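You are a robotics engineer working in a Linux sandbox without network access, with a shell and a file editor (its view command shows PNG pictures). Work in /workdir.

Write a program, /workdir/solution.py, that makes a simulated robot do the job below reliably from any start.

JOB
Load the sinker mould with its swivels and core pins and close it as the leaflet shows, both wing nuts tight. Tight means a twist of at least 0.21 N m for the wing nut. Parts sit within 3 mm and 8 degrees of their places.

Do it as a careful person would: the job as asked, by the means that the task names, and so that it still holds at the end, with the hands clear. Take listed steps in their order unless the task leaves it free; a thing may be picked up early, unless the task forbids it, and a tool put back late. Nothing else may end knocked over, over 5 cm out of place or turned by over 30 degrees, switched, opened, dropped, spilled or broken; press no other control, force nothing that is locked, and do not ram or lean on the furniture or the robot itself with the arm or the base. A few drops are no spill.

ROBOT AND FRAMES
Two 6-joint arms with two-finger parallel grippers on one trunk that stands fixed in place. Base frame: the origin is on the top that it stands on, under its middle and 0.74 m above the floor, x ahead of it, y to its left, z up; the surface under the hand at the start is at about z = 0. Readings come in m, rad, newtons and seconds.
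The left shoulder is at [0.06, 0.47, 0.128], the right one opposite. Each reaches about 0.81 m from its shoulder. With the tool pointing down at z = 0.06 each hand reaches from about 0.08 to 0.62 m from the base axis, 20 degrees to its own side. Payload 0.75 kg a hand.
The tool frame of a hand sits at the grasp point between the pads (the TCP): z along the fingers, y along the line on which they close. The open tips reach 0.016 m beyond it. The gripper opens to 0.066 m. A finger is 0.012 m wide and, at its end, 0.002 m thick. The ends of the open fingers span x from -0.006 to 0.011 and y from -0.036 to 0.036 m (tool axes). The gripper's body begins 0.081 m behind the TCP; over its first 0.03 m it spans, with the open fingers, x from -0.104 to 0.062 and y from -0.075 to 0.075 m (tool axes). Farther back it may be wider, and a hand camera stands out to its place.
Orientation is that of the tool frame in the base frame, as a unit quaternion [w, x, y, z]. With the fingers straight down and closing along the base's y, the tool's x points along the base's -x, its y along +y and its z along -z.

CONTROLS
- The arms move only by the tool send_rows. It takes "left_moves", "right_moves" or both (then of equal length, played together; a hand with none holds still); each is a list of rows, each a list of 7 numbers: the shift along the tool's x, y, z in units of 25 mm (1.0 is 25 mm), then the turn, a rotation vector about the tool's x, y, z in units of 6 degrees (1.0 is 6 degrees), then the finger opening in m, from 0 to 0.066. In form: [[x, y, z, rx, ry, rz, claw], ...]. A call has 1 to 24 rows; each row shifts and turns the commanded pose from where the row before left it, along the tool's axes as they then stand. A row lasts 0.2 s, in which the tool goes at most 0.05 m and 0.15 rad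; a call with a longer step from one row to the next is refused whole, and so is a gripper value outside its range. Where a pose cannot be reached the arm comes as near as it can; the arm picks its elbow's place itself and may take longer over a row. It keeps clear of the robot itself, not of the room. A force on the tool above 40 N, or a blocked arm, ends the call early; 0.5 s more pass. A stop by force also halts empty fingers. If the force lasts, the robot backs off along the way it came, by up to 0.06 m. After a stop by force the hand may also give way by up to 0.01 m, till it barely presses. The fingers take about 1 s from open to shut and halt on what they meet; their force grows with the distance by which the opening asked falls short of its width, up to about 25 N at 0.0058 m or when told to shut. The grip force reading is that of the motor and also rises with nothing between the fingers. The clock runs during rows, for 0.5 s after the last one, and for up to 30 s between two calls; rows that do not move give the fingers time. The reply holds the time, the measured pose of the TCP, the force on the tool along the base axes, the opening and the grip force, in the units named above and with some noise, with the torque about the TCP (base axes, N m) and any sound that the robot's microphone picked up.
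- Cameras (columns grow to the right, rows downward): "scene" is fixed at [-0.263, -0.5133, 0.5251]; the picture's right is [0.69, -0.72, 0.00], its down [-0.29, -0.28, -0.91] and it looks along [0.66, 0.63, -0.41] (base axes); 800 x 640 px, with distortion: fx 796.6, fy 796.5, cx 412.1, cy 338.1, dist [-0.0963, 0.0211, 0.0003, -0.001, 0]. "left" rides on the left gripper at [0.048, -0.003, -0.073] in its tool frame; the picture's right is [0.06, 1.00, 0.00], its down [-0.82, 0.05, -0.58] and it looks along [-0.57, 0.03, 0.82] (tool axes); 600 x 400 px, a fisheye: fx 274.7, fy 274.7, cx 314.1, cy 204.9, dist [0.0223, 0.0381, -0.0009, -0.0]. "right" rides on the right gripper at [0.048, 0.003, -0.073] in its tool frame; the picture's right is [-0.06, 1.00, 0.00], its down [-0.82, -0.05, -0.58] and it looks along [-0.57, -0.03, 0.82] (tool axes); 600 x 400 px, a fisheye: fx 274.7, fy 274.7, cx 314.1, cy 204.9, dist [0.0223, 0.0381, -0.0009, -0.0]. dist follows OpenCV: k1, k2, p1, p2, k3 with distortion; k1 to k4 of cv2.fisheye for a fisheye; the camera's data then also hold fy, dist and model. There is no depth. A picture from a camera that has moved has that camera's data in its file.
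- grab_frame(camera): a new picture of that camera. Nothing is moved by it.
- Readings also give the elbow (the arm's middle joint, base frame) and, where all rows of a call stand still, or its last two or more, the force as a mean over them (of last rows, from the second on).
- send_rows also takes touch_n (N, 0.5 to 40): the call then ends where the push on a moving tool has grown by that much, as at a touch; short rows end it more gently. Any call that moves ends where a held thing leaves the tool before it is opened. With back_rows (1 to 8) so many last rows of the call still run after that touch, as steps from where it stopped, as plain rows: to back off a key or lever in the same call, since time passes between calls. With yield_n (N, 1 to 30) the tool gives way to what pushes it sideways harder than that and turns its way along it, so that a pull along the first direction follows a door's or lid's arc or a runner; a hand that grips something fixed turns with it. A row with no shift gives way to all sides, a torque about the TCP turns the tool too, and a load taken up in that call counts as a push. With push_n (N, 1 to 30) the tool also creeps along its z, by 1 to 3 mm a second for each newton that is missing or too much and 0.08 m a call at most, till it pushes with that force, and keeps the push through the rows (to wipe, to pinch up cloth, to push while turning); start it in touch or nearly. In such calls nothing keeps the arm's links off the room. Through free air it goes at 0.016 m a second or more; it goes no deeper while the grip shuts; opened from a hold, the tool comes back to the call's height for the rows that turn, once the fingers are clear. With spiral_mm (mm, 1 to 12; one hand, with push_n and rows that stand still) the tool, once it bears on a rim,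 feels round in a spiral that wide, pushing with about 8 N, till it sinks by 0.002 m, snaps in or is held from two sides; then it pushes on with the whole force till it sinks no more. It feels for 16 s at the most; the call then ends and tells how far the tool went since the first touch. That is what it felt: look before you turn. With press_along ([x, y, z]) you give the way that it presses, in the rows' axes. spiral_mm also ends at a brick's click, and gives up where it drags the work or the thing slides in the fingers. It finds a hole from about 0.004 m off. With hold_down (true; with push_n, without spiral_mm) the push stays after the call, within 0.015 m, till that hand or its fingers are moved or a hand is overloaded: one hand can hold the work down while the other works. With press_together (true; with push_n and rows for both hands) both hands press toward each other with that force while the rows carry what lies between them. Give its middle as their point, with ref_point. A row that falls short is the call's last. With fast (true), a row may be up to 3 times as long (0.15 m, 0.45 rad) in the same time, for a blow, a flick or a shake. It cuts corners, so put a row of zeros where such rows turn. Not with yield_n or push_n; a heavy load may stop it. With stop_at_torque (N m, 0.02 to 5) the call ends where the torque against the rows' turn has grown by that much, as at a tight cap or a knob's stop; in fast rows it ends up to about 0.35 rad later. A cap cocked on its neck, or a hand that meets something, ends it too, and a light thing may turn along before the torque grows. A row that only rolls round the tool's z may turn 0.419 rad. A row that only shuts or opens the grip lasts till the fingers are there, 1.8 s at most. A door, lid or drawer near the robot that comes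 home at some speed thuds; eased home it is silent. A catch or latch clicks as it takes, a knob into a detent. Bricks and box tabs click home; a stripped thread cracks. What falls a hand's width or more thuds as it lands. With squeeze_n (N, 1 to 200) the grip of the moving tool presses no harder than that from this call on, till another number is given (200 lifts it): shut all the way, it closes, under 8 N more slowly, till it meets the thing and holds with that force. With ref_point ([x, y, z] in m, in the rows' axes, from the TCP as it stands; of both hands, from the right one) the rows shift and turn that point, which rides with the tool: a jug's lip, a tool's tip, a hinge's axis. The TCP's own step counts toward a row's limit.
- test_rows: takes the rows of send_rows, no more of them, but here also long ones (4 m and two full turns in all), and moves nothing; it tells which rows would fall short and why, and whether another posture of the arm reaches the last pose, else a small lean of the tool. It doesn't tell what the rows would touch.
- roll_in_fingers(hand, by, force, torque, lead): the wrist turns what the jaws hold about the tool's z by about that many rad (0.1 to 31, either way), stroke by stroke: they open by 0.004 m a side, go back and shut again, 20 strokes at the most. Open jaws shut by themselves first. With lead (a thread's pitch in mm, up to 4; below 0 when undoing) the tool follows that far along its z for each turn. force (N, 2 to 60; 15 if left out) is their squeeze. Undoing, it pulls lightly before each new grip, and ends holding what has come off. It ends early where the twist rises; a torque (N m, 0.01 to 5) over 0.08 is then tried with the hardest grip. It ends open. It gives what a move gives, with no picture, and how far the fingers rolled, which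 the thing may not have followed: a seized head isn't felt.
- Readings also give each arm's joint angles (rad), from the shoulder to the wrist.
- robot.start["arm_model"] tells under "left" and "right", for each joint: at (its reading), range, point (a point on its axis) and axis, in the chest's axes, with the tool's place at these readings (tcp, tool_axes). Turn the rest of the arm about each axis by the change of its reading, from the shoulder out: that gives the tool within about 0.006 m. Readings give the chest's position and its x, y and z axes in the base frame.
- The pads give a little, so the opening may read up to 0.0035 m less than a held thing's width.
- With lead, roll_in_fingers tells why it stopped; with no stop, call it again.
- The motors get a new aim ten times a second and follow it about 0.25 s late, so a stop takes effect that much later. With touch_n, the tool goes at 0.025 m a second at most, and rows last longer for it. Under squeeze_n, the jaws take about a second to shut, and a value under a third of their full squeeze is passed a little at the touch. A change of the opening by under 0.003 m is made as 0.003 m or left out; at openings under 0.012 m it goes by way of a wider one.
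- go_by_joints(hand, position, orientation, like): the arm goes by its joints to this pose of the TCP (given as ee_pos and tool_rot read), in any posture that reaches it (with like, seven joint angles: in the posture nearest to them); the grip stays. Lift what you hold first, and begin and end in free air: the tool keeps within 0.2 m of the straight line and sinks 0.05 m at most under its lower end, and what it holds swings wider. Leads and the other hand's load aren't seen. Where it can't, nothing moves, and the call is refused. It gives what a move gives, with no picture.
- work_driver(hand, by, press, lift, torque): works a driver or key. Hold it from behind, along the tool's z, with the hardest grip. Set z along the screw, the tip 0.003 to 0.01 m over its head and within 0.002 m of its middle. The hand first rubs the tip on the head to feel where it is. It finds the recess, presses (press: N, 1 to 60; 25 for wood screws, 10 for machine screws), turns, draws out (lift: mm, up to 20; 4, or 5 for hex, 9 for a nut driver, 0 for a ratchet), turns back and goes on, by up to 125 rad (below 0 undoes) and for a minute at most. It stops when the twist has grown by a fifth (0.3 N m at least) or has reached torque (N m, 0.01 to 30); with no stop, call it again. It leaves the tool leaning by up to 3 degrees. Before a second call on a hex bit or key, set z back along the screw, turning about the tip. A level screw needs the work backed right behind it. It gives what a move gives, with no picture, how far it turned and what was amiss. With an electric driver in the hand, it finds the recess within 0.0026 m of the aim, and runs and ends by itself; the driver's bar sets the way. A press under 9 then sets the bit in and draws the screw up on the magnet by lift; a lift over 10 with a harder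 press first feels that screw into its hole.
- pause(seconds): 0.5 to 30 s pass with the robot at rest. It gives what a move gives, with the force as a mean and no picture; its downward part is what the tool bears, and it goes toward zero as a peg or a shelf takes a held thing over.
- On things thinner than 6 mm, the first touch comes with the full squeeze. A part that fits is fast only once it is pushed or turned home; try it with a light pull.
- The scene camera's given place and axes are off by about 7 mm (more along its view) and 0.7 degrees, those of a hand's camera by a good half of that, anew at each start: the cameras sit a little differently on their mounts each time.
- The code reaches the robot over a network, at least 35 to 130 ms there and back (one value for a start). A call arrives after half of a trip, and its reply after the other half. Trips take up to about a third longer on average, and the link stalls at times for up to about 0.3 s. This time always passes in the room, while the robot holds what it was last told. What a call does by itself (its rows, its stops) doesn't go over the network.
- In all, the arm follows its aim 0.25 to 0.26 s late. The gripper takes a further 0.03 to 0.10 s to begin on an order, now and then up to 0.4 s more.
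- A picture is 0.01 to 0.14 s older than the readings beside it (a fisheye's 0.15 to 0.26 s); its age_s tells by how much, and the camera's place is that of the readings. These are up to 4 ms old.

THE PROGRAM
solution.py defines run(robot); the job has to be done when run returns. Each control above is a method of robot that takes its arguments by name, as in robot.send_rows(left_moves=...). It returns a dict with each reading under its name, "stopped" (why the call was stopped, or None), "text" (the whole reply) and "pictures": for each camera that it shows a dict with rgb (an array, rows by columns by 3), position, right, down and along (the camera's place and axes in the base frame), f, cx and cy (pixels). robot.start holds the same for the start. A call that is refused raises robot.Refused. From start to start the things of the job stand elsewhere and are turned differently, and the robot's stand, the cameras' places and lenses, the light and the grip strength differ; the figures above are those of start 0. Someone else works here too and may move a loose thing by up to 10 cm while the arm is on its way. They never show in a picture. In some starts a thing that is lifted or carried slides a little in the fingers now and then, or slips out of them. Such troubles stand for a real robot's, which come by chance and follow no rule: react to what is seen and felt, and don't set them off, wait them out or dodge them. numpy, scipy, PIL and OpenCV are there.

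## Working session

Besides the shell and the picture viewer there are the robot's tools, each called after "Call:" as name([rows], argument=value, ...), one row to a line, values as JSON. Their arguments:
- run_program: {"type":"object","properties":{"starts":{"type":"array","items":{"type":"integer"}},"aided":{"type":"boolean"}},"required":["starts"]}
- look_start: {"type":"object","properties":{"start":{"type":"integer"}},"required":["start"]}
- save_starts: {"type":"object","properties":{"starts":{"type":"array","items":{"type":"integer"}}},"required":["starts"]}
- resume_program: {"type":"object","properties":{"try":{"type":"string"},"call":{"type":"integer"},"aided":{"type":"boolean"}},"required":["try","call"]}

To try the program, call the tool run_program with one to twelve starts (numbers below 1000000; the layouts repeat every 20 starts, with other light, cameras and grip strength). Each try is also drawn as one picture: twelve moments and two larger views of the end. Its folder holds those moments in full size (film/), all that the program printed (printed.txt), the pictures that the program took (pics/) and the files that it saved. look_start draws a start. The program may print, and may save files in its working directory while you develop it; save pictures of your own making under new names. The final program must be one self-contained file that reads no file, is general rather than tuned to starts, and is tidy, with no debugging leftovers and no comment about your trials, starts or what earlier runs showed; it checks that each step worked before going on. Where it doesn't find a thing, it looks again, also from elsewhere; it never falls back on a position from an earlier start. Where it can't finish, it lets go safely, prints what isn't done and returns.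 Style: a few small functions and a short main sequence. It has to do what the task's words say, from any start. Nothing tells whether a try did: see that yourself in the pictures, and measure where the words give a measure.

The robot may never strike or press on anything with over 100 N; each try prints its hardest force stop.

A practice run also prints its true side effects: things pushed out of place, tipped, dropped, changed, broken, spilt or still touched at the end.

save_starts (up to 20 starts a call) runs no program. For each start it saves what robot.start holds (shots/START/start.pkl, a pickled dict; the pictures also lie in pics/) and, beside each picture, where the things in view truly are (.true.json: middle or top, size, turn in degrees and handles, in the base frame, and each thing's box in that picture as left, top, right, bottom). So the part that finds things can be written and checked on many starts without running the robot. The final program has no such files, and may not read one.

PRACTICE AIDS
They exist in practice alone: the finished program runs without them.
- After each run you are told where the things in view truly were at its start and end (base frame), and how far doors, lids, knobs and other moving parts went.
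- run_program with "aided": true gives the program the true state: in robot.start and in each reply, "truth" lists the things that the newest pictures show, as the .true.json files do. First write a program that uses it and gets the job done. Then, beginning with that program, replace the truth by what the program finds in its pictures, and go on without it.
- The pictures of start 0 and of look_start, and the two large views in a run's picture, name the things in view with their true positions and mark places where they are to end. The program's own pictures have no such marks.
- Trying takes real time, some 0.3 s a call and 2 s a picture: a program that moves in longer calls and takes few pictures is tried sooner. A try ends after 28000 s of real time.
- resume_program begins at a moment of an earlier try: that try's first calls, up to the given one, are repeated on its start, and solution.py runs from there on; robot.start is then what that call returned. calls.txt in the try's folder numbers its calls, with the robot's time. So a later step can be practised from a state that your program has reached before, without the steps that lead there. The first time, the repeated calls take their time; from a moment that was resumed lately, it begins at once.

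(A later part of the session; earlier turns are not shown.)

```bash
cd /workdir && grep -E "=== plan|= dest|grip \(0|TROUBLE|SLID|recog" runs/035_start46/log.txt | awk '$1>=808' | cut -c1-130 | head -70; echo; echo ---- 48;  grep -E "=== plan|= dest|grip \(0|TROUBLE|recog" runs/035_start48/log.txt | awk '$1>=666' | cut -c1-130 | head -60
```

```text
 813 === plan wing nut right w 12 tilt 0 q [ 1.   0.4  0.1  0.   1.1 -0. ]
 826     grip (0,) -> 9.7 force 32.6
 828   = dest [-80.83 -99.94  25.16] False part tilt 94 tilt 0 q [ 1.   0.4  0.   0.   1.1 -0. ]
 830 SLID? 1
 832 SLID? 2
 846 === plan wing nut right w 12 tilt 0 q [ 1.   0.4  0.   0.   1.1 -0. ]
 860     grip (0,) -> 9.7 force 33.4
 862   = dest [ -80.52 -100.33   25.22] False part tilt 97 tilt 0 q [ 1.   0.4  0.   0.   1.1 -0. ]
 881 === plan wing nut right w 10 tilt 0 q [ 1.   0.4  0.1  0.   1.1 -0. ]
 895     grip (0,) -> 9.7 force 33.2
 897   = dest [-80.3  -99.99  25.25] False part tilt 95 tilt 0 q [ 1.   0.4  0.1  0.   1.1 -0. ]
 917 === plan wing nut right w 12 tilt 0 q [ 1.   0.4  0.1  0.   1.1 -0. ]
 930     grip (0,) -> 9.7 force 32.4
 932   = dest [ -80.92 -100.13   25.1 ] False part tilt 95 tilt 0 q [ 1.   0.4  0.   0.   1.1 -0. ]
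 936 SLID? 1
 949 === plan wing nut right w 12 tilt 0 q [ 1.   0.4  0.   0.   1.1 -0. ]
 962     grip (0,) -> 9.7 force 33.2
 964   = dest [-80.21 -99.36  25.13] False part tilt 96 tilt 0 q [ 1.   0.4  0.   0.   1.1 -0. ]
 968 SLID? 1
 970 SLID? 2
 982 === plan wing nut right w 12 tilt 0 q [ 1.   0.4  0.   0.   1.1 -0. ]
 996     grip (0,) -> 9.7 force 33.0
 998 SLID? 1
1000 SLID? 2
1000   = dest [-80.31 -99.82  25.28] False part tilt 95 tilt 0 q [ 1.   0.4  0.   0.   1.1 -0. ]
1014 === plan wing nut right w 31 tilt 19 q [0.9 0.4 0.1 0.4 1.1 1.3]
1028     grip (0,) -> 29.6 force 32.7
1030 TROUBLE the right arm was stopped
1040  recog wing nut [-70. -94.  24.] 2 84 0.77 [-74.2 -91.1  23.4] tilt 95
1044  recog wing nut [-70. -94.  24.] 2 84 0.70 [-74.9 -91.2  25.4] tilt 96
1044 === plan wing nut right w 12 tilt 0 q [ 1.   0.5 -0.   0.   1.1 -0.3]
1058     grip (0,) -> 9.4 force 33.4
1060   = dest [ -80.95 -100.03   25.27] False part tilt 97 tilt 0 q [ 1.   0.4  0.   0.   1.1 -0. ]
1076 TROUBLE the wing nut is not where it was
1086  recog wing nut [  61. -136.   24.] 2 84 0.24 [  46.6 -136.3   34.2] tilt 111
1086  recog wing nut [-147. -367.   24.] 1 84 0.27 [-144.3 -360.8   26.6] tilt 119
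1086  recog wing nut [ -84. -249.   29.] 1 84 0.46 [ -72.4 -248.3   37.7] tilt 118
1086  recog wing nut [   9. -118.   27.] 2 84 0.46 [   9.1 -118.4   25.4] tilt 7
1086  recog wing nut [ -72. -206.   37.] 1 84 0.46 [ -63.6 -211.    32.1] tilt 3
1086  recog wing nut [ -56. -211.   34.] 1 84 0.51 [ -54.6 -220.3   41.1] tilt 116
1086  recog wing nut [-74. 204.  28.] 1 84 0.29 [-70.6 193.5  30.4] tilt 120
1086  recog wing nut [-65. 156.  23.] 2 84 0.34 [-73.3 137.9  34.8] tilt 117
1086  recog wing nut [  38. -129.   24.] 2 84 0.26 [  25.6 -124.4   60.7] tilt 99
1086  recog wing nut [ -84. -165.   32.] 1 84 0.30 [ -80.5 -173.7   35.1] tilt 99
1086  recog wing nut [-96. 241.  24.] 1 84 0.35 [-102.4  233.4   29.2] tilt 90
1086  recog wing nut [-105.  202.   26.] 1 84 0.46 [-102.9  195.4   26. ] tilt 3
1086  recog wing nut [-11.   6.  33.] 1 84 0.47 [-6.2 13.6 33.8] tilt 3
1086  recog wing nut [  92. -172.   23.] 2 84 0.34 [  83.2 -173.3   33.7] tilt 109
1086  recog wing nut [ -37. -204.   34.] 2 84 0.33 [ -40.3 -197.6   37. ] tilt 103
1086  recog wing nut [-109.  157.   24.] 1 84 0.35 [-102.1  138.3   34.8] tilt 118
1086  recog wing nut [  81. -190.   24.] 2 84 0.41 [  88.2 -173.1   31.3] tilt 91
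1086  recog wing nut [ -39. -162.   37.] 2 84 0.31 [ -40.5 -159.8   40.7] tilt 114
1086  recog wing nut [ 105. -181.   28.] 2 84 0.34 [  90.2 -175.7   33.7] tilt 115
1086  recog wing nut [-19. -24.  27.] 1 84 0.34 [ -7.3 -20.   40.8] tilt 7
1086  recog wing nut [-92. 154.  23.] 1 84 0.28 [-103.   136.6   37.4] tilt 124
1086  recog wing nut [ -13. -111.   27.] 2 84 0.37 [  -2.1 -118.7   24. ] tilt 8
1086  recog wing nut [ 112. -321.   24.] 1 84 0.34 [  92.8 -313.4   31.9] tilt 107
1086  recog wing nut [ -52. -177.   23.] 2 84 0.27 [ -48.8 -171.    40.9] tilt 121
1086  recog wing nut [  26. -137.   24.] 2 84 0.24 [  23.5 -131.1   61.5] tilt 117
1090  recog wing nut [  61. -136.   24.] 2 1500 0.33 [  46.9 -123.8   38.2] tilt 140
1094  recog wing nut [-147. -367.   24.] 2 1500 0.14 [-138.3 -382.5   25.4] tilt 77
1098  recog wing nut [ -84. -249.   29.] 2 1500 0.40 [ -91.8 -255.3   43.2] tilt 84
1102  recog wing nut [   9. -118.   27.] 2 1500 0.36 [  16.2 -114.5   65.8] tilt 94
1106  recog wing nut [ -72. -206.   37.] 2 1500 0.15 [ -52.4 -213.    48.1] tilt 100
1110  recog wing nut [ -56. -211.   34.] 2 1500 0.17 [ -46.  -208.2   41.5] tilt 95
1115  recog wing nut [-74. 204.  28.] 2 1500 0.32 [-73.5 221.2  35.5] tilt 90
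1119  recog wing nut [-65. 156.  23.] 2 1500 0.25 [-70.4 174.4  32.4] tilt 79
1145  recog wing nut [ -26. -152.   24.] 2 84 0.52 [ -29.  -155.2   16.5] tilt 4
1145  recog wing nut [-10. 184.  23.] 2 84 0.26 [ -8.4 183.6  17.2] tilt 7
1145  recog wing nut [  98. -419.    5.] 2 84 0.37 [ 110.9 -414.1   10.5] tilt 120

---- 48
 666 === plan wing nut right w 14 tilt 0 q [ 0.3  0.5  0.   0.   1.1 -1.6]
 680     grip (0,) -> 9.5 force 33.0
 682   = dest [-115.  -100.    27.5] False part tilt 118 tilt 2 q [ 1.2  0.4  0.2 -0.   1.  -1.4]
 702 TROUBLE the wing nut is not where it was
 712  recog wing nut [-110.  -90.   24.] 2 84 0.76 [-114.9  -98.7   24.1] tilt 97
 716  recog wing nut [-110.  -90.   24.] 2 84 0.71 [-114.9  -98.5   24.6] tilt 101
 716 === plan wing nut right w 13 tilt 0 q [ 1.1  0.4  0.1  0.   1.1 -1.2]
 737     grip (0,) -> 9.9 force 33.2
 741   = dest [ -80.84 -100.78   25.21] False part tilt 96 tilt 0 q [ 1.   0.4  0.1  0.   1.1 -0. ]
 757 TROUBLE the wing nut is not where it was
 767  recog wing nut [ -63. -103.   23.] 2 84 0.78 [ -73.7 -107.6   27.7] tilt 121
 771  recog wing nut [ -63. -103.   23.] 2 84 0.76 [ -73.8 -107.9   26.8] tilt 120
 771 === plan wing nut right w 14 tilt 0 q [ 1.   0.4  0.1  0.   1.1 -0. ]
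 784     grip (0,) -> 9.9 force 33.0
 786   = dest [-115.  -100.    27.5] False part tilt 118 tilt 1 q [ 1.1  0.4  0.1  0.   1.  -1.5]
 802 === plan wing nut right w 31 tilt 23 q [ 1.1  0.7 -0.3  0.   1.6  0.1]
 807 TROUBLE the wing nut is not where it was
 817  recog wing nut [-109.  -95.   23.] 2 84 0.82 [-115.1 -101.5   24.9] tilt 99
 821  recog wing nut [-109.  -95.   23.] 2 84 0.76 [-114.9 -101.4   24.4] tilt 102
 821 === plan wing nut right w 12 tilt 0 q [ 1.1  0.4  0.1  0.   1.1 -1.2]
 835     grip (0,) -> 9.9 force 33.3
 839   = dest [ -81.74 -101.1    26.76] False part tilt 99 tilt 0 q [ 1.   0.4  0.1  0.   1.1 -0. ]
 855 TROUBLE the wing nut is not where it was
 865  recog wing nut [ -76. -107.   24.] 2 84 0.84 [ -81.  -101.3   25.4] tilt 96
 869  recog wing nut [ -76. -107.   24.] 2 84 0.84 [ -80.6 -101.6   23.9] tilt 94
 869 === plan wing nut right w 13 tilt 0 q [ 1.   0.4  0.1  0.   1.1 -0. ]
 883     grip (0,) -> 9.5 force 32.7
 887   = dest [-79.75 -99.22  25.28] False part tilt 94 tilt 0 q [ 1.   0.4  0.1  0.   1.1 -0. ]
 902 === plan wing nut right w 31 tilt 20 q [0.9 0.4 0.2 0.4 1.  1.2]
 924     grip (0,) -> 6.8 force 32.6
 924 TROUBLE the wing nut is not where it was
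 934  recog wing nut [-75. -97.  24.] 2 84 0.80 [-79.2 -96.   24.8] tilt 96
 938  recog wing nut [-75. -97.  24.] 2 84 0.66 [-78.7 -96.4  24. ] tilt 100
 938 === plan wing nut right w 12 tilt 0 q [ 1.   0.4  0.   0.   1.1 -0.5]
 951     grip (0,) -> 9.5 force 33.5
 953   = dest [ -80.4  -100.41   25.13] False part tilt 95 tilt 0 q [ 1.   0.4  0.1  0.   1.1 -0. ]
 971 === plan wing nut right w 13 tilt 0 q [ 1.   0.4  0.1  0.   1.1 -0.3]
 976 TROUBLE the wing nut is not where it was
 986  recog wing nut [ -78. -109.   23.] 2 84 0.83 [ -83.5 -104.4   25.1] tilt 96
 990  recog wing nut [ -78. -109.   23.] 2 84 0.79 [ -83.3 -104.7   23.9] tilt 92
 990 === plan wing nut right w 12 tilt 0 q [ 1.   0.4  0.1  0.   1.1 -0. ]
1004     grip (0,) -> 9.5 force 32.9
1008   = dest [ -80.99 -100.09   25.58] False part tilt 99 tilt 0 q [ 1.   0.4  0.1  0.   1.1 -0. ]
1024 === plan wing nut right w 12 tilt 0 q [ 1.   0.4  0.1  0.   1.1 -0. ]
1038     grip (0,) -> 9.5 force 32.6
1040   = dest [ -80.62 -100.22   25.2 ] False part tilt 95 tilt 0 q [ 1.   0.4  0.1  0.   1.1 -0. ]
1056 === plan wing nut right w 12 tilt 0 q [ 1.   0.4  0.1  0.   1.1 -0. ]
1070     grip (0,) -> 9.9 force 33.2
1072   = dest [-80.4  -99.74  25.19] False part tilt 94 tilt 0 q [ 1.   0.4  0.1  0.   1.1 -0. ]
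1088 === plan wing nut right w 12 tilt 0 q [ 1.   0.4  0.1  0.   1.1 -0. ]
1108     grip (0,) -> 9.9 force 33.4
1110   = dest [ -80.52 -100.43   25.42] False part tilt 96 tilt 0 q [ 1.   0.4  0.1  0.   1.1 -0. ]
1129 === plan wing nut right w 13 tilt 0 q [1.  0.4 0.1 0.  1.1 0.2]
1144     grip (0,) -> 9.5 force 33.0
1148   = dest [ -80.69 -100.33   25.2 ] False part tilt 96 tilt 0 q [ 1.   0.4  0.1  0.   1.1 -0. ]
1164 === plan wing nut right w 11 tilt 0 q [ 1.   0.4  0.1  0.   1.1 -0. ]
1179     grip (0,) -> 9.9 force 32.7
1181   = dest [ -80.95 -101.31   25.18] False part tilt 96 tilt 0 q [ 1.   0.4  0.1  0.   1.1 -0. ]
1198 === plan wing nut right w 12 tilt 0 q [ 1.   0.4  0.1  0.   1.1 -0.3]
1203 TROUBLE the wing nut is not where it was
```

```bash
cd /workdir && cat src/20_shapes.py | sed -n 1,125p; cat dev/mont.py
```

```text
# -------------------------------------------------------------------- shapes
# The board's frame has its origin on the table under the board's middle, x away from the robot.
# The lower half sits in its stops and shares that frame; the other parts have their own.

BOARD_TOP, PARTING, PLATE_SEAT, COLLAR_SEAT, NUT_SEAT, THREAD_TOP, STUD_TOP = 18.0, 38.0, 52.0, 60.0, 69.0, 75.0, 80.0
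STUD_X, DOWEL_X, END_Y = 42.0, 67.0, 98.0
CAVITIES = (70.0, 42.0, 14.0)
RESTS = (165.0, 210.0, 255.0)
SIDES = (1, -1)


def make_fittings():
    """The stops and rests that are fixed on the board."""
    s = Shape()
    for xs in ((-25.3, -13.9), (79.7, 91.5)):
        s.box(xs, (-24.8, 24.8), (18, 26))
        for side in SIDES:
            s.ring((np.mean(xs), 16 * side, 26), 2.9)
    for side in SIDES:
        s.box((8.2, 58), (112.9 * side, 124.3 * side), (18, 26))
        s.ring((17, 118.6 * side, 26), 2.9).ring((49, 118.6 * side, 26), 2.9)
        s.box((81, 109), (-259.6 + 70 * side, -250.4 + 70 * side), (18, 26))
        s.ring((85, 310 + 20 * side, 30), 5.3)
        for y in RESTS:
            s.box((-85 + 10.7 * side, -85 + 22.5 * side), (y - 8.8, y + 8.8), (18, 28.8))
            s.box((-84, -36), (2.3 * side - y, 4.5 * side - y), (28, 32.2), foot=False)
    for y in RESTS:
        s.box((-84, -36), (-y - 8.3, -y + 8.3), (18, 28))
    return s.box((72, 98), (272.5, 347.5), (18, 30))


def make_surroundings():
    """What the hands keep clear of: the leaflet behind the board and whatever lies well beyond its ends."""
    s = Shape().hull([(x, y, z) for x, z in ((172, 0), (326, 266), (362, 0)) for y in (-288, 252)])
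    for side in SIDES:
        s.hull([(x, y * side, z) for x in (-150, 250) for y, z in ((440, 0), (490, 80), (640, 80), (640, 0))])
    return s


def make_lower():
    s = Shape().box((20.9, 78.7), (-112, 112), (18, PARTING), foot=False).box((-13, 20.9), (-112, 112), (18, 24))
    pocket = ((20.9, 6.3), (33.5, 6.3), (33.5, 2.5), (58, 8.1), (67.1, 6.9), (71.4, 2.9), (71.4, 0))
    groove = ((20.9, 2.2), (34.9, 2.2), (39, 5.9), (48, 8.4), (57.6, 5.9), (61.7, 2.2), (75, 2.2))
    for side in SIDES:
        s.lathe((STUD_X, END_Y * side, 0), Z, [(PARTING, 2.9), (STUD_TOP - 0.4, 2.9)])
        s.ring((DOWEL_X, END_Y * side, PARTING), 4.45)
        for y in CAVITIES:
            s.box((-12.8, 2.6), (y + 7.3 * side, y + 8.8 * side), (24, 38.5))
            s.path([(x, y + w * side, PARTING) for x, w in pocket])
            s.path([(x, w * side - y, PARTING) for x, w in groove])
    for y in CAVITIES:
        s.box((-12.8, 2.6), (y - 7.3, y + 7.3), (24, 34.4), foot=False)
    return s


def make_upper():
    """Origin: on its underside, midway between the stud holes."""
    s = Shape().box((-20.7, 36.8), (-112, 112), (0.3, 14)).lathe((26, 0, 0), Z, [(14, 8.8), (40.7, 8.8)], rims=(-1,))
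    for side in SIDES:
        s.ring((0, END_Y * side, 14), 3.45).ring((DOWEL_X - STUD_X, END_Y * side, 14), 4.2)
        for y in CAVITIES:
            s.ring((0, y * side, 14), 2.1)
    return s


def make_plate():
    """Origin: in the middle of its underside."""
    s = Shape().box((-13, 13), (-112, 112), (0.3, 8))
    for side in SIDES:
        s.ring((0, END_Y * side, 8), 3.4)
        for y in CAVITIES:
            s.ring((0, y * side, 8), 8.2)
    return s


def make_dowel():
    return Shape(Z).lathe((0, 0, 0), Z, [(-13.3, 3.3), (-12.6, 4), (12.6, 4), (13, 3.6)], rims=(1, 3))


def make_swivel():
    """Origin: in its middle, with x through both rings and z square to them."""
    s = Shape().lathe((0, 0, 0), X, [(-8.1, 2), (-4.5, 4.7), (4.5, 4.7), (8.1, 2)], rims=())
    for side in SIDES:
        s.ring((15 * side, 0, 0), 5.3).ring((15 * side, 0, 0), 3.7)
    return s


def make_pin():
    """Origin: in the middle of the handle, with x toward the rod's end."""
    s = Shape(X).lathe((0, 0, 0), X, [(-10.65, 4.8), (-9.7, 5.8), (10.65, 5.8)], rims=(0, 1, 2))
    return s.lathe((0, 0, 0), X, [(10.65, 1.85), (64.8, 1.85)], rims=(-1,))


def make_nut():
    """Origin: in the middle of its foot, with x along the wings."""
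    s = Shape().lathe((0, 0, 0), Z, [(0, 6.8), (9, 5.7)]).ring((0, 0, 0), 3.2).ring((0, 0, 9), 3.5)
    wing = ((6.8, 1.0), (12.1, 3.3), (15.6, 13.2), (14.8, 15.4), (12.3, 16.8), (9.7, 16.7), (5.6, 8.8))
    for side in SIDES:
        faces = [[(x * side, y, z) for x, z in wing] for y in (-1.2, 1.2)]
        s.path(faces[0]).path(faces[1]).hull(faces[0] + faces[1])
    return s


def make_collar():
    return Shape(Z).lathe((0, 0, 0), Z, [(-4.5, 7.7), (4.5, 7.7)]).ring((0, 0, -4.5), 3.6).ring((0, 0, 4.5), 3.6)


def make_finger(side):
    """One finger in the tool's frame, at an opening of zero."""
    m = np.array([1, side, 1])
    s = Shape().path(m * [(8.3, 0, 14.6), (-1.1, 0, 14.6), (-21.5, 5.72, -40.4)])
    s.path(m * [(8.3, 2, 14.6), (17, 20.9, -28.4)])
    s.hull(m * [(8.3, 0, 14.6), (-1.1, 0, 14.6), (8.3, 2, 14.6), (-1.1, 2, 14.6),
                (-27.5, 7.4, -56.5), (-27.5, 33, -56.5), (19.2, 5.7, -40.5), (19.2, 26.2, -40.5)])
    s.hull(m * [(10.5 + 12 * np.cos(a), y, -48.5 + 12 * np.sin(a)) for a in np.arange(0, 6.2, 0.52) for y in (6.5, 33)])
    return s.hull(m * [(x, y, z) for x in (-30, 12) for y in (6.5, 42) for z in (-56, -80)])


FINGERS = {side: make_finger(side) for side in SIDES}


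def fingers_at(tool, opening):
    return [(FINGERS[side], tool @ shift(y=side * opening / 2)) for side in SIDES]
import sys,glob,os
from PIL import Image,ImageDraw
def mont(files,out,cols=3,scale=1.0,crop=None,rot=False):
    ims=[]
    for f in files:
        im=Image.open(f).convert('RGB')
        if crop: im=im.crop(crop)
        if rot: im=im.rotate(180)
        im=im.resize((int(im.width*scale),int(im.height*scale)),Image.BICUBIC)
        ImageDraw.Draw(im).text((3,3),os.path.basename(f),fill=(255,255,0)); ims.append(im)
    w=max(i.width for i in ims);h=max(i.height for i in ims)
    W=Image.new('RGB',(w*min(cols,len(ims)),h*((len(ims)+cols-1)//cols)))
    for i,im in enumerate(ims): W.paste(im,((i%cols)*w,(i//cols)*h))
    W.save(out)
if __name__=='__main__':
    import argparse
    a=argparse.ArgumentParser();a.add_argument('f',nargs='+');a.add_argument('-o',default='/tmp/a.png');a.add_argument('-c',type=int,default=3);a.add_argument('-s',type=float,default=1);a.add_argument('-x');a.add_argument('-r',action='store_true')
    a=a.parse_args();mont(a.f,a.o,a.c,a.s,tuple(map(int,a.x.split(','))) if a.x else None,a.r)
```

```bash
cd /workdir && awk '$1>=1054 && $1<=1082' runs/035_start46/log.txt | cut -c1-150; cd runs/035_start46; python3 ../../dev/mont.py $(ls o*.jpg | awk '{n=substr($0,2,4)+0; if(n>=1046&&n<=1082)print}') -x 350,200,950,700 -c 4 -s 0.6
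```

```text
1055     sink z 29.4 miss [ 0.01 -0.84  0.01] rot [-0.1  0.6 -0.1] push 3.4 True
1057     sink z 25.7 miss [-0.09 -1.1  -0.2 ] rot [-0.4  0.8  0.3] push 3.2 True
1058     grip (0,) -> 9.4 force 33.4
1059     glide z 55.2 miss [ 0.36 -0.84 -0.95] rot [-0.  -0.   0.2] push -5.0 
1060 look right 0.67 tip [-69.4 -95.   53.7] corr [-0.13 -0.3  -0.55] open 9.4
1060   refit 0.58 d [0.46 -0.09 0.04 | -1.5 -5.7 -0.1] at [ 3.    5.14 10.65] tilt 82.5 7.3
1060   = dest [ -80.95 -100.03   25.27] False part tilt 97 tilt 0 q [ 1.   0.4  0.   0.   1.1 -0. ]
1062 look right 0.73 tip [ -74.1 -102.8   51.4] corr [ 0.5  -0.02  0.58] open 9.4
1062   agree 0.55
1062   refit 0.67 d [0.56 -0.36 0.06 | 2.4 -6.4 0.2] at [ 3.33  4.76 11.1 ] tilt 85.0 1.1
1063     glide z 39.6 miss [-0.74 -0.28  0.9 ] rot [ 0.1 -0.1 -0.1] push -0.3 
1064 look right 0.70 tip [ -77.3 -102.2   40.6] corr [0.25 0.39 0.09] open 9.4
1064   agree 0.73
1064   refit 0.74 d [-0.03 -0.12 0.04 | 1.8 -0.7 -0.1] at [ 3.22  4.63 11.25] tilt 86.7 0.6
1065     glide z 47.1 miss [-1.13 -0.12  0.22] rot [ 0.  -0.3 -0. ] push -2.2 
1066     glide z 36.1 miss [-1.45  0.79  1.78] rot [ 0.1 -0.2  0.2] push 2.8 
1070     sink z 20.0 miss [-0.4   0.53  0.21] rot [ 0.2 -0.2  0.1] push 3.2 True
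1071     sink z 18.8 miss [ 0.02 -0.35 -0.19] rot [ 0.2 -0.2 -0.1] push 2.6 True
1071   PECK wing nut entry 0 0.1
1072     grip (17.9,) -> 17.2 force 0.0
1073     glide z 55.0 miss [-0.28 -0.84 -0.65] rot [-0.1 -0.   0.2] push -4.3 
1074 look right 0.65 tip [ -80.4 -102.4   54.1] corr [-0.45 -0.11 -0.32] open 17.5
1075     glide z 85.8 miss [ 0.78 -2.03 -0.08] rot [ 0.2 -0.2 -0.1] push -1.7 
1076 look right 0.62 tip [-100.5  -68.1   85.5] corr [ 0.29 -0.25 -0.21] open 17.5
1076   scan [4.00 2.00 0.00 | 0.0 0.0 4.7]
1076   refit 0.10 d [-0.43 0.21 -0.03 | -0.3 0.1 0.7] at [-77.38 -97.81  24.87] tilt 97.5 -13.6
1076 TROUBLE the wing nut is not where it was
1077     grip (25.5,) -> 25.4 force 0.1
1078     glide z 115.9 miss [-0.27 -0.18 -1.32] rot [-0.1  0.1  0.3] push -4.9 
1080 look right 0.76 tip [ -63.3 -120.6   69.5] corr [-0.01  0.21 -0.01] open 65.5
1082 look right 0.79 tip [-83.8 -84.3  75.5] corr [ 1.05 -1.23  0.02] open 65.5
1082   scan [-4.00 -1.00 0.00 | 0.0 0.0 4.7]
1082   refit 0.00 d [-0.01 -0.32 -0.01 | -0.0 0.0 -0.0] at [-81.38 -99.13  24.89] tilt 97.5 -13.4
```

View /tmp/a.png

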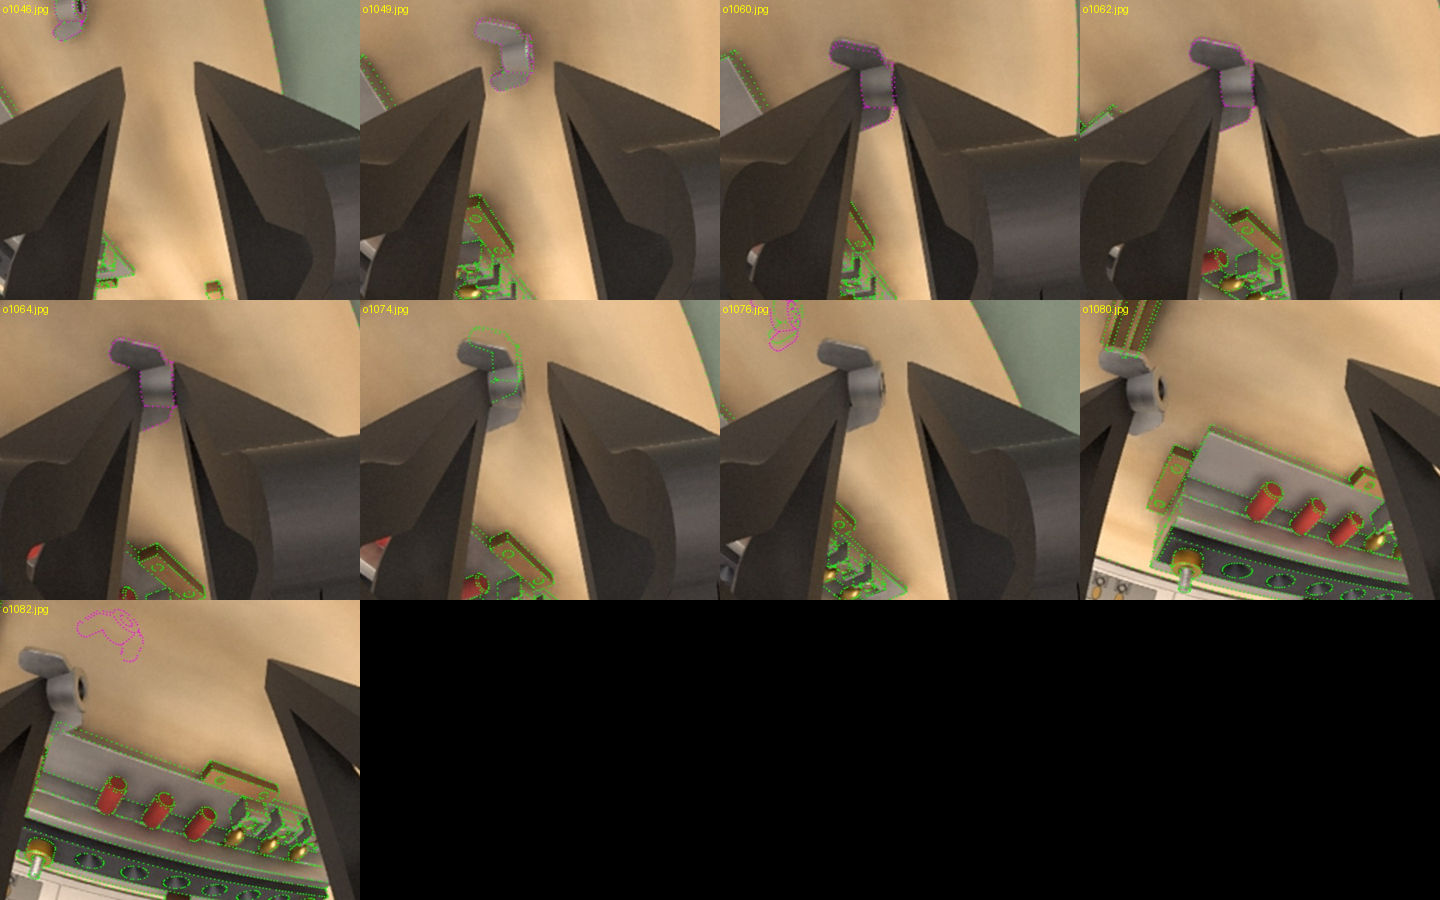

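```bash
cd /workdir
cat src/35_terrain.py src/50_arm.py src/60_cell.py src/75_nuts.py
```

```text
# ------------------------------------------------------------------- terrain

class Terrain:
    """A height map of the table, one cell to the mm, and copies of it grown by several margins."""

    CORNER, CELLS = np.array([-460, -760]), (860, 1520)
    MARGINS = (0, 1, 2, 4, 7, 12, 20)

    def __init__(self, things):
        heights = np.zeros(self.CELLS, np.float32)
        for shape, T in things:
            for (planes, _, _), skin in zip(shape.hulls, shape.skins):
                self.raise_to(heights, planes @ inv(T), apply(T, skin))
        self.heights = heights
        self.grown = np.array([cv2.dilate(heights, np.ones((2 * m + 1,) * 2, np.uint8)) + m for m in self.MARGINS])

    def raise_to(self, heights, planes, skin):
        low, high = self.cell(skin.min(0)), self.cell(skin.max(0)) + 1
        cells = np.stack(np.meshgrid(*map(np.arange, low, high), indexing="ij"), -1) + self.CORNER
        room = 0.2 - cells @ planes[:, :2].T - planes[:, 3]
        slope = np.where(np.abs(planes[:, 2]) < 1e-4, 1e-4, planes[:, 2])
        top, bottom = (room / slope)[..., slope > 0].min(-1), (room / slope)[..., slope < 0].max(-1)
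        window = heights[low[0]:high[0], low[1]:high[1]]
        np.maximum(window, np.where(top > bottom, top - 0.2, 0), out=window)

    def cell(self, points):
        return np.clip(np.rint(points[..., :2] - self.CORNER).astype(int), 0, np.subtract(self.CELLS, 1))

    def height(self, points):
        return self.heights[tuple(np.moveaxis(self.cell(points), -1, 0))]

    def is_bare(self, points):
        """Whether nothing stands on the board under or near these points."""
        i, j = self.cell(points).T
        return self.grown[5, i, j].max() < BOARD_TOP + self.MARGINS[5] + 1 and self.heights[i, j].min() > 1

    def crowding(self, points, levels):
        """How deep the points reach into the margins of these levels, at worst, for each set of points."""
        i, j = np.moveaxis(self.cell(points), -1, 0)
        return np.maximum(self.grown[np.minimum(levels, len(self.MARGINS) - 1), i, j] - points[..., 2], 0).max(-1)


def hand_points(opening):
    """Points on the hand's outside in the tool's frame, and the level of margin that each needs."""
    points, levels = [], []
    for back, level in ((0, 0), (2, 0), (5, 0), (9, 1), (14, 1), (20, 2), (28, 2), (37, 2), (48, 3), (60, 3), (75, 3)):
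        xs = np.linspace(-1.1 - 0.37 * min(back, 75), min(8.3 + 0.21 * back, 22), 4 + back // 8)
        for y in np.linspace(0.1 * back, 2 + 0.46 * back, 2 + back // 14):
            points += [(x, side * (y + opening / 2), TIP_Z - back) for x in xs for side in SIDES]
        levels += [level] * (len(points) - len(levels))
    points += [(x, y, -81) for x in np.linspace(-40, 62, 9) for y in np.linspace(-75, 75, 12)]
    points += [(x, y, -86) for x in np.linspace(-104, -50, 5) for y in np.linspace(-40, 40, 7)]
    points += [(x, y, -115) for x in (-104, -20, 62) for y in (-45, 0, 45)]
    points += [(45 * np.cos(a), 45 * np.sin(a), z) for a in np.arange(8) * np.pi / 4 for z in (-150, -200, -230)]
    return np.array(points), np.array(levels + [3] * (len(points) - len(levels)))


# ----------------------------------------------------------------------- arm

OPEN = 66.0
PAD = np.array([PAD_X, 0, TIP_Z - 4])
SAG = np.array([0, 3.1, 2.3, 6, 6, 0]) / 1000       # rad that each joint gives to one N m
DRAG = np.array([3.5, 1.6, 7, 0, 0, 2]) / 1000      # rad that it trails its aim by; the shoulder, to one N m


class Trouble(Exception):
    """A step did not work out as planned."""


class Failure(Exception):
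    """The job cannot go on."""


class Arm:
    """Drives one arm in the board's frame, making up for its joints' sag and offsets."""

    def __init__(self, robot, side):
        self.robot, self.side = robot, side
        start = robot.start
        self.shoulder = shift(*1000 * np.add(start["chest position"], start["arm_model"][side]["point"][1]))
        self.gauge = Gauge(self.shoulder, MOUNTS[side])
        self.aim, self.asked = None, OPEN
        self.part, self.held, self.span, self.views = None, None, 0.0, []
        self.read(start)

    def read(self, reply):
        axes = Rotation.from_quat(np.roll(reply[self.side + "_tool_rot"], -1)).as_matrix()
        self.reading = backward(inv(self.shoulder) @ pose(1000 * np.array(reply[self.side + "_ee_pos"]), axes))
        self.opening = 1000 * reply[self.side + "_opening"]
        self.reply = reply

    @property
    def joints(self):
        return self.reading + self.gauge.offsets

    @property
    def tool(self):
        return self.gauge.stand @ forward(self.joints)

    @property
    def holds(self):
        return self.part is not None and self.opening > max(self.span - 5, self.span / 2)

    @property
    def load(self):
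        return self.part.kind.weight if self.part else 0.0

    @property
    def push(self):
        """How hard the hand bears down, in N; the joints' friction makes up to 4 N of it."""
        return self.reply[self.side + "_ft_force"][2] + self.load

    @property
    def twist(self):
        """How hard the wrist rolls on, in N m, its friction included."""
        return -self.tool[:3, 2] @ self.reply[self.side + "_wrist_torque"]

    def joints_for(self, tool):
        return backward(inv(self.gauge.stand) @ tool)

    def aim_for(self, joints):
        return joints - self.gauge.offsets - SAG * moments(joints, self.load)

    def take_over(self):
        """Sets the motors' aim afresh, to where the arm is."""
        self.aim = self.aim_for(self.joints)
        T = self.shoulder @ forward(self.aim)
        self.read(self.robot.go_by_joints(hand=self.side, position=(T[:3, 3] / 1000).tolist(),
                                          orientation=np.roll(Rotation.from_matrix(T[:3, :3]).as_quat(), 1).tolist()))

    def play(self, aims, **options):
        """Plays joint aims, a row for each; tells whether they ran to their end."""
        poses = forward(np.vstack([self.aim, aims]))
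        steps = [untwist(inv(A) @ B) for A, B in zip(poses, poses[1:])]
        rows = [np.r_[s[:3] / 25, np.degrees(s[3:]) / 6, min(self.asked, OPEN) / 1000].round(6).tolist() for s in steps]
        for first in range(0, len(rows), 24):
            self.read(self.robot.send_rows(**{self.side + "_moves": rows[first:first + 24]}, **options))
            if self.reply["stopped"]:
                self.take_over()
                return False
        self.aim = aims[-1]
        return True

    def send(self, aims):
        if not self.play(aims):
            raise Trouble(f"the {self.side} arm was stopped")

    def roll(self, to, **options):
        """Rolls the wrist about the line between the middles of the pads; tells whether it got there."""
        way = to - self.aim[5]
        rolls = twists(np.outer(np.linspace(0, way, 2 + int(abs(way) / 0.148))[1:], np.r_[0, 0, 0, Z]))
        return self.play(backward(forward(self.aim) @ shift(PAD_X) @ rolls @ shift(-PAD_X)), **options)

    def swing(self, corners, pace=1.0):
        """Runs along straight lines in joint space through corners, easing in and out."""
        corners = [self.aim] + [self.aim_for(corner) for corner in corners]
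        line = np.vstack([np.linspace(a, b, 8, False) for a, b in zip(corners, corners[1:])] + corners[-1:])
        poses = forward(line)
        steps = np.array([difference(A, B) for A, B in zip(poses, poses[1:])]) / (38, 7.5)
        rows = np.r_[0, np.cumsum(steps.max(1) + 1e-6)]
        n = int(rows[-1] / pace) + 4
        speed = np.minimum(np.minimum(np.arange(1, n + 1), np.arange(n, 0, -1)), 4)
        along = np.cumsum(speed) / speed.sum() * rows[-1]
        self.send(np.array([np.interp(along, rows, column) for column in line.T]).T)

    def glide(self, tool, pace=0.15):
        """Goes to tool along a straight line, each joint leaning on its friction."""
        start = self.tool
        way = untwist(inv(start) @ tool)
        n = 1 + int(np.linalg.norm(way[:3]) / 15)
        corners = self.joints_for(start @ twists(np.outer(np.arange(n + 1) / n, way)))
        if slack(corners).min() < -0.03 or np.abs(np.diff(corners, axis=0)).max() > 1:
            raise Trouble(f"a place is out of the {self.side} arm's reach")
        drag = DRAG * (1, moments(self.joints, self.load)[1], 1, 1, 1, 1)
        self.swing(corners + drag * np.clip((corners[-1] - corners[0]) / 0.01, -1, 1), pace)

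    def miss(self, tool, point):
        """The way from where a point of the tool is to where it would be at tool."""
        return apply(tool, point) - apply(self.tool, point)

    def nudge(self, point, changes):
        """Plays the present aim with each of these twists, taken about a point of the tool in the board's axes."""
        aim = self.gauge.stand @ forward(self.aim)
        pivot = pose(apply(aim, point))
        self.send(backward(inv(self.gauge.stand) @ pivot @ twists(changes) @ inv(pivot) @ aim))

    def sink(self, tool, point, stride=2.0):
        """Lowers a point of the tool to its place at tool, steering on the way; tells whether nothing held it up."""
        idle = 0.0
        while idle < (3 if self.push > 6.5 else 12):
            miss = self.miss(tool, point)
            if miss[2] > -0.5:
                return True
            step = min(-miss[2], np.clip(-0.35 * miss[2], stride, 5))
            sideways = unit(miss[:2]) * np.clip((0.4 if idle else 0.8) * np.hypot(*miss[:2]) - 0.15, 0, 2.5)
            yaw = 0.7 * np.clip(untwist(tool @ inv(self.tool))[5], -0.03, 0.03)
            self.nudge(point, np.linspace(0, np.r_[sideways, -step, 0, 0, yaw], 2 + int(step / 3.5))[1:])
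            gained = self.miss(tool, point)[2] - miss[2]
            idle = idle + max(step, 1) if gained < 0.3 * step else 0
        return False

    def run_in(self, tool, point, within):
        """Brings a point of the tool down to within so many mm of its place at tool, backing off to try again."""
        lead = np.zeros(3)
        for attempt in range(6):
            if attempt or self.miss(tool, point)[2] > -6 or difference(self.tool, tool)[1] > 1.5:
                self.glide(pose(lead + 20 * Z) @ tool, 0.3)
                self.glide(pose(lead + 9 * Z) @ tool)
            lead += np.r_[0.6 * self.miss(tool, point)[:2], 1]
            self.sink(tool, point)
            if np.hypot(*self.miss(tool, point)[:2]) < within * (1 + attempt / 6):
                return
        raise Trouble(f"the {self.side} hand does not get to its place")

    def wiggle(self, point):
        """Circles and twists a little, farther sideways since the arm is softer that way."""
        outward = unit((self.tool[:3, 3] - self.gauge.stand[:3, 3]) * (1, 1, 0))
        a = np.linspace(0, 4 * np.pi, 24)[:, None]
        circle = np.c_[5 * np.cos(a) * outward + 10 * np.sin(a) * np.cross(Z, outward), 0.02 * np.sin(1.5 * a) * Z]
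        self.nudge(point, circle * np.sin(a / 4))

    def grip(self, opening):
        self.asked = opening
        self.play([self.aim])

    def lift(self, height):
        self.glide(shift(z=height) @ self.tool)

    def picture(self):
        return Picture(self.robot.grab_frame(camera=self.side)["pictures"][self.side])


# ---------------------------------------------------------------------- cell

SLAB, FITTINGS, LOWER = Shape().box((-150, 150), (-380, 380), (0, BOARD_TOP)), make_fittings(), make_lower()
MAST = Shape().lathe((0, 0, 0), Z, [(0, 55), (500, 55)])


class Cell:
    """The two arms and what is known of the things on the table."""

    def __init__(self, robot):
        self.arms = [Arm(robot, side) for side in ("left", "right")]
        self.parts = make_parts()
        self.surroundings = make_surroundings()
        self.active = None

    def things(self, without=None):
        """The (shape, pose) pairs of all that stands on the board."""
        carried = [arm.part for arm in self.arms] + [without]
        return [(SLAB, STAY), (FITTINGS, STAY), (LOWER, STAY)] + [
            (part.kind.shape, part.pose) for part in self.parts if part.pose is not None and part not in carried]

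    @property
    def obstacles(self):
        return [(self.surroundings, STAY), (MAST, self.arms[0].gauge.stand @ inv(self.arms[0].shoulder))]

    def terrain(self, without=None):
        return Terrain(self.things(without) + self.obstacles)

    def look(self, arm):
        """A picture from the hand's camera, placed in the board's frame."""
        picture = arm.picture()
        picture.camera, picture.fingers = arm.gauge.mount, fingers_at(np.eye(4), arm.opening)
        picture.screen(picture.fingers + ([(arm.part.kind.shape, arm.held)] if arm.part else []))
        arm.views = arm.views[-2:] + [copy(picture)] if arm.part else []
        picture.share = arm.gauge.update(picture, arm.reading, self.things())
        picture.fingers = fingers_at(arm.tool, arm.opening)
        return picture

    def inspect(self, place, distance, count=1):
        """Pictures of a place, taken with the fingertips so far from it, each from another side."""
        terrain, turned = self.terrain(), products(turns(Z, 12), [turn(Y, -a) for a in (0, 15, 30)])
        centred = pose(place) @ np.array(turned) @ DOWN @ shift(0, 0, -distance - TIP_Z)
        tools = np.array([centred @ shift(y=y) for y in ((0,) if count == 1 else (-25, 25))])
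        costs = [strain(arm, tools, OPEN, terrain, 0).sum(0) + 0.5 * (arm is not self.active)
                 + 0.2 * (1 + centred[:, 0, 0]) for arm in self.arms]
        a, k = np.unravel_index(np.argmin(costs), np.shape(costs))
        arm, pictures = self.arms[a], []
        for tool in tools[:, k] if np.isfinite(costs[a][k]) else []:
            self.use(arm)
            self.travel(arm, tool, OPEN)
            pictures.append(self.look(arm))
        return pictures

    def get_bearings(self, arm):
        """Finds where the camera sits on the hand and where the board lies."""
        arm.take_over()
        for step in ((-40, 0, 20), (70, 0, 0), (-30, 0, -50), (0, 0, 30)):
            pictures, openings = [], []
            for opening in (14, 36, OPEN):
                arm.grip(opening)
                arm.send([arm.aim] * 2)
                pictures.append(arm.picture())
                openings.append(arm.opening)
            mount, _ = find_mount(arm.side, pictures, openings)
            picture = pictures[-1]
            picture.camera = mount
            picture.screen(fingers_at(np.eye(4), arm.opening))
            gauges = [Gauge(shift(-360, y) @ arm.shoulder, mount) for y in range(-180, 181, 60)]
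            for gauge in gauges:
                gauge.covariance[1, 1] = 30 ** 2
            shares = [gauge.update(picture, arm.reading, self.things(), 0) for gauge in gauges]
            if max(shares) > 0.55:
                arm.gauge = gauges[np.argmax(shares)]
                return
            arm.glide(shift(*step) @ arm.tool, 0.4)
        raise Failure("the board is not to be seen")

    def park(self, arm):
        self.travel(arm, arm.gauge.stand @ shift(340, 0, 90) @ DOWN)

    def use(self, arm):
        """Gets the other arm out of this one's way."""
        if self.active is not arm:
            self.park(self.arms[arm is self.arms[0]])
            self.active = arm

    def travel(self, arm, tool, opening=None):
        """Takes the hand to tool, over whatever is in the way, and sets the fingers as it goes."""
        arm.asked = arm.asked if opening is None else opening
        terrain, (local, _) = self.terrain(), hand_points(max(arm.opening, arm.asked))
        if arm.part:
            local = np.vstack([local, apply(arm.held, arm.part.kind.shape.skin)])
        end, ways = np.clip(arm.joints_for(tool), *LIMITS.T), []
        for level in (0, 70, 85, 100, 115, 135, 160, 200):
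            raised = [shift(z=max(level - T[2, 3], 0)) @ T for T in (arm.tool, tool)]
            corners = [np.clip(arm.joints_for(T), *LIMITS.T) for T in raised] + [end]
            for corner, q in zip(corners, (arm.joints, end)):
                corner[5] = q[5] if abs(corner[5] - q[5]) > 2 else corner[5]
            poses = arm.gauge.stand @ forward(np.linspace(corners[0], corners[1], 60))
            points = local @ poses[:, :3, :3].transpose(0, 2, 1) + poses[:, None, :3, 3]
            ways.append((terrain.crowding(points, 6).max(), level, corners))
            if ways[-1][0] == 0:
                break
        arm.swing(min(ways, key=lambda way: way[:2])[2], 0.6 if arm.part else 0.9)


# ----------------------------------------------------------------- wing nuts
# The fingers close on a nut's hub between its wings, turn it by half a turn, and open wide to go back.

LOOSE, WIDE = 16.0, 44.0
HUB = np.array([PAD_X, 0, TIP_Z - 5])       # the point of the tool that stays on the stud's axis
STROKE, STROKE_END, LAST_ROLL = 3.5, 1.9, 2.85
TIGHT = 0.33                                # N m beyond the wrist's own friction


def stance(cell, part):
    """The arm that turns a nut best, and its tool pose with the fingers between the wings."""
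    terrain, options = cell.terrain(part), []
    hub = pose((*part.goal[:2, 3], THREAD_TOP + 4))
    heading = turn(Z, np.degrees(np.arctan2(part.pose[1, 0], part.pose[0, 0])))
    for arm in cell.arms:
        for lean in (0, 4, 8, 12):
            tool = hub @ turn(np.cross((hub - arm.gauge.stand)[:3, 3], Z), lean) @ heading @ DOWN @ pose(-HUB)
            roll = arm.joints_for(tool)[5]
            cost = strain(arm, tool @ twists(np.outer(np.arange(-2, 2.6, 0.5) - roll, np.r_[0, 0, 0, Z])), WIDE, terrain, 30)
            options.append((cost.max() + lean / 30, arm, tool @ turn(Z, np.degrees((roll + 2.4) % np.pi - 2.4 - roll))))
    cost, arm, tool = min(options, key=lambda option: option[0])
    if np.isinf(cost):
        raise Failure("a wing nut cannot be reached on its stud")
    return arm, tool


def creep(arm):
    """Rolls the wrist on a little and gives the twist that this takes."""
    arm.roll(arm.aim[5] + 0.1)
    return arm.twist


def stroke(arm, idle):
    """Turns the nut on by half a turn; tells whether it came tight on the way."""
    for _ in range(6):
        stopped = not arm.roll(STROKE_END, stop_at_torque=0.2)
        readings = [arm.twist]
        while arm.aim[5] < LAST_ROLL and (readings[-1] > idle + 0.1 or stopped and len(readings) < 4):
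            readings.append(creep(arm))
            if np.mean(readings[-2:]) > idle + TIGHT:
                return True
        if arm.aim[5] > STROKE_END - 0.1:
            break
    return False


def centre(arm, tool):
    for _ in range(4):
        arm.nudge(HUB, np.array([np.r_[0.6 * arm.miss(tool, HUB), 0, 0, 0]]))
        if np.abs(arm.miss(tool, HUB)).max() < 2:
            return


def tighten(cell, part):
    """Runs a nut down its stud till it is tight, and looks that it is down on its collar."""
    arm, tool = stance(cell, part)
    cell.use(arm)
    cell.travel(arm, shift(z=30) @ tool @ turn(Z, -29), WIDE)
    cell.look(arm)
    arm.run_in(tool @ turn(Z, -29), HUB, 1.5)
    arm.swing([arm.joints_for(tool @ turn(Z, -29))])
    idle = np.mean([creep(arm) for _ in range(6)][1:])
    for count in range(18):
        arm.grip(LOOSE if count < 3 and part.pose[2, 3] > THREAD_TOP - 1.5 else 0)
        tight = stroke(arm, idle)
        if tight:
            arm.roll(arm.reading[5] - 0.1)
        arm.grip(WIDE)
        if tight:
            break
        arm.roll(STROKE_END - STROKE)
        centre(arm, tool)
    look_back(cell, arm, part)
    if not tight or part.pose[2, 3] > NUT_SEAT + 2.5:
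        raise Trouble("a wing nut does not run down its stud")
```

```bash
cd /workdir && sed -n 1,169p src/10_geom.py | grep -n "^def \|^class \|    def \|\"\"\"" | cut -c1-150; cat dev/plantest.py; cat dev/r2.py; cat dev/t2.py; grep -E "recog|look" runs/035_start58/log.txt | awk '$2=="recog" && $0~/wing/' | awk '{print}' | cut -c1-110 | sort -k10 | awk '{s=$0; if (s ~ /0\.[5-9][0-9] \[/) print}' | head -20
```

```text
16:def unit(v):
21:def pose(position=(0, 0, 0), axes=np.eye(3)):
27:def shift(x=0.0, y=0.0, z=0.0):
31:def turn(axis, degrees):
35:def twist(v):
36:    """The pose that shifts by v[:3] and turns by the rotation vector v[3:]."""
40:def twists(vs):
46:def untwist(T):
50:def inv(T):
54:def apply(T, points):
58:def angle(a, b):
62:def difference(A, B):
63:    """How far two poses are apart, in mm and in degrees."""
68:def across(axis):
69:    """Two unit vectors that make a right-handed frame with axis."""
74:class Shape:
75:    """A rigid thing: convex solids that hide what is behind them, and the edges it shows."""
79:    def __init__(self, axis=np.zeros(3)):
84:    def hull(self, corners):
96:    def skin(self):
99:    def edge(self, points, tangents):
103:    def path(self, corners, closed=False):
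112:    def ring(self, middle, radius, axis=Z):
118:    def box(self, xs, ys, zs, foot=True):
127:    def lathe(self, origin, axis, profile, rims=(0, -1)):
128:        """A convex solid of revolution; profile lists (place along the axis, radius)."""
141:    def edges(self, eye):
142:        """Points and tangents of the sharp edges and of the round outlines seen from eye."""
156:    def hides(self, eye, points, margin=-0.15):
157:        """Which points are hidden from eye by this shape, grown by margin."""
import sys; sys.path.insert(0,'/workdir/dev')
from tools import *
load('10','20','25','30','35','40','45','50','55','60','65','67','70','75')
class R: pass
YB={0:110,18:110,5:60,17:-40,13:-90}
def fake(st):
    r=R(); r.start=pickle.load(open(f'/workdir/shots/{st%20}/start.pkl','rb')); c=Cell(r)
    for a in c.arms: a.gauge.stand=shift(-360,-YB.get(st%20,10))@a.shoulder
    return c
def desc(a,T): q=a.joints_for(T); return 'tilt %2d el %5.2f r %4.1f %4.1f %4.1f'%(angle(T[:3,2],-Z),q[2],q[3],q[4],q[5])
def chain(c,p):
    for k in range(5):
        t=time.time(); r=Route(c.arms,p,c.terrain(p))
        try: a,p.pose,g,w=r.first_grasp(p.pose); a.held=inv(g); end,rest,final=r.destination(a,True)
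        except Trouble as e: print(e); break
        print('%-11s %-5s w%.0f'%(p.kind.name,a.side,w),desc(a,p.pose@g),'|',desc(a,end@g),final or (*end[:2,3].round().tolist(),round(angle(end[:3,2],Z))),'%.1fs'%(time.time()-t)); p.pose=rest if end is not rest else shift(*end[:2,3],18)@NUT.rests[1]
        if final: break
if __name__=='__main__':
  for st in map(int,sys.argv[1:]):
    c=fake(st); print('start',st)
    for p in c.parts[:10]: chain(c,p)
    for p,T in zip(c.parts[10:],(shift(28,-140,22.5),shift(3,-200,22.5),shift(40,-337,18)@turn(Z,30)@NUT.rests[1],pose((68.7,-401.5,5.1),Rotation.from_matrix(np.array([[-.67,-.68,.28],[.57,-.23,.79],[-.48,.69,.54]]).T).as_matrix()))): p.pose=T; chain(c,p)
    for p in c.parts[12:]:
        p.pose=p.goal; a,T=stance(c,p); print('screw',a.side,desc(a,T))
@guarded
def run(robot):
    _TROUBLES[0]=3
    cell=load_state(robot,STATE); v=pickle.load(open(VIEW,'rb')); _N[0]=int(VIEW[-8:-4])-1
    for p,T in zip(cell.parts,v['poses']): p.pose=T
    for a in cell.arms: a.read(dict(robot.start)) if a.side+'_ee_pos' in robot.start else None
    arm=cell.active=cell.arms[v['side']=='right']; arm.part=None; arm.reading=v['reading']; arm.opening=arm.asked=v['opening']
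    arm.take_over(); arm.gauge.loosen(5); part=cell.parts[12]
    find_part(cell,part,[cell.look(arm)])
    tighten(cell,part)
@guarded
def run(robot):
    _LIMIT[0]=1500; _TROUBLES[0]=4
    cell=Cell(robot)
    for a in cell.arms: cell.get_bearings(a)
    search(cell,cell.parts[10:])
    for i in WHICH: fit(cell,cell.parts[i])
  64  recog wing nut [-105.  157.   34.] 1 84 0.50 [-106.5  162.4   42.6] tilt 108
  60  recog wing nut [ -13. -332.   24.] 2 84 0.74 [ -23.1 -325.1   27.4] tilt 119
  55  recog wing nut [ -13. -332.   24.] 2 84 0.83 [ -23.  -325.2   28.7] tilt 121
  60  recog wing nut [ -20. -309.   24.] 2 84 0.85 [ -23.  -325.1   28.8] tilt 123
```

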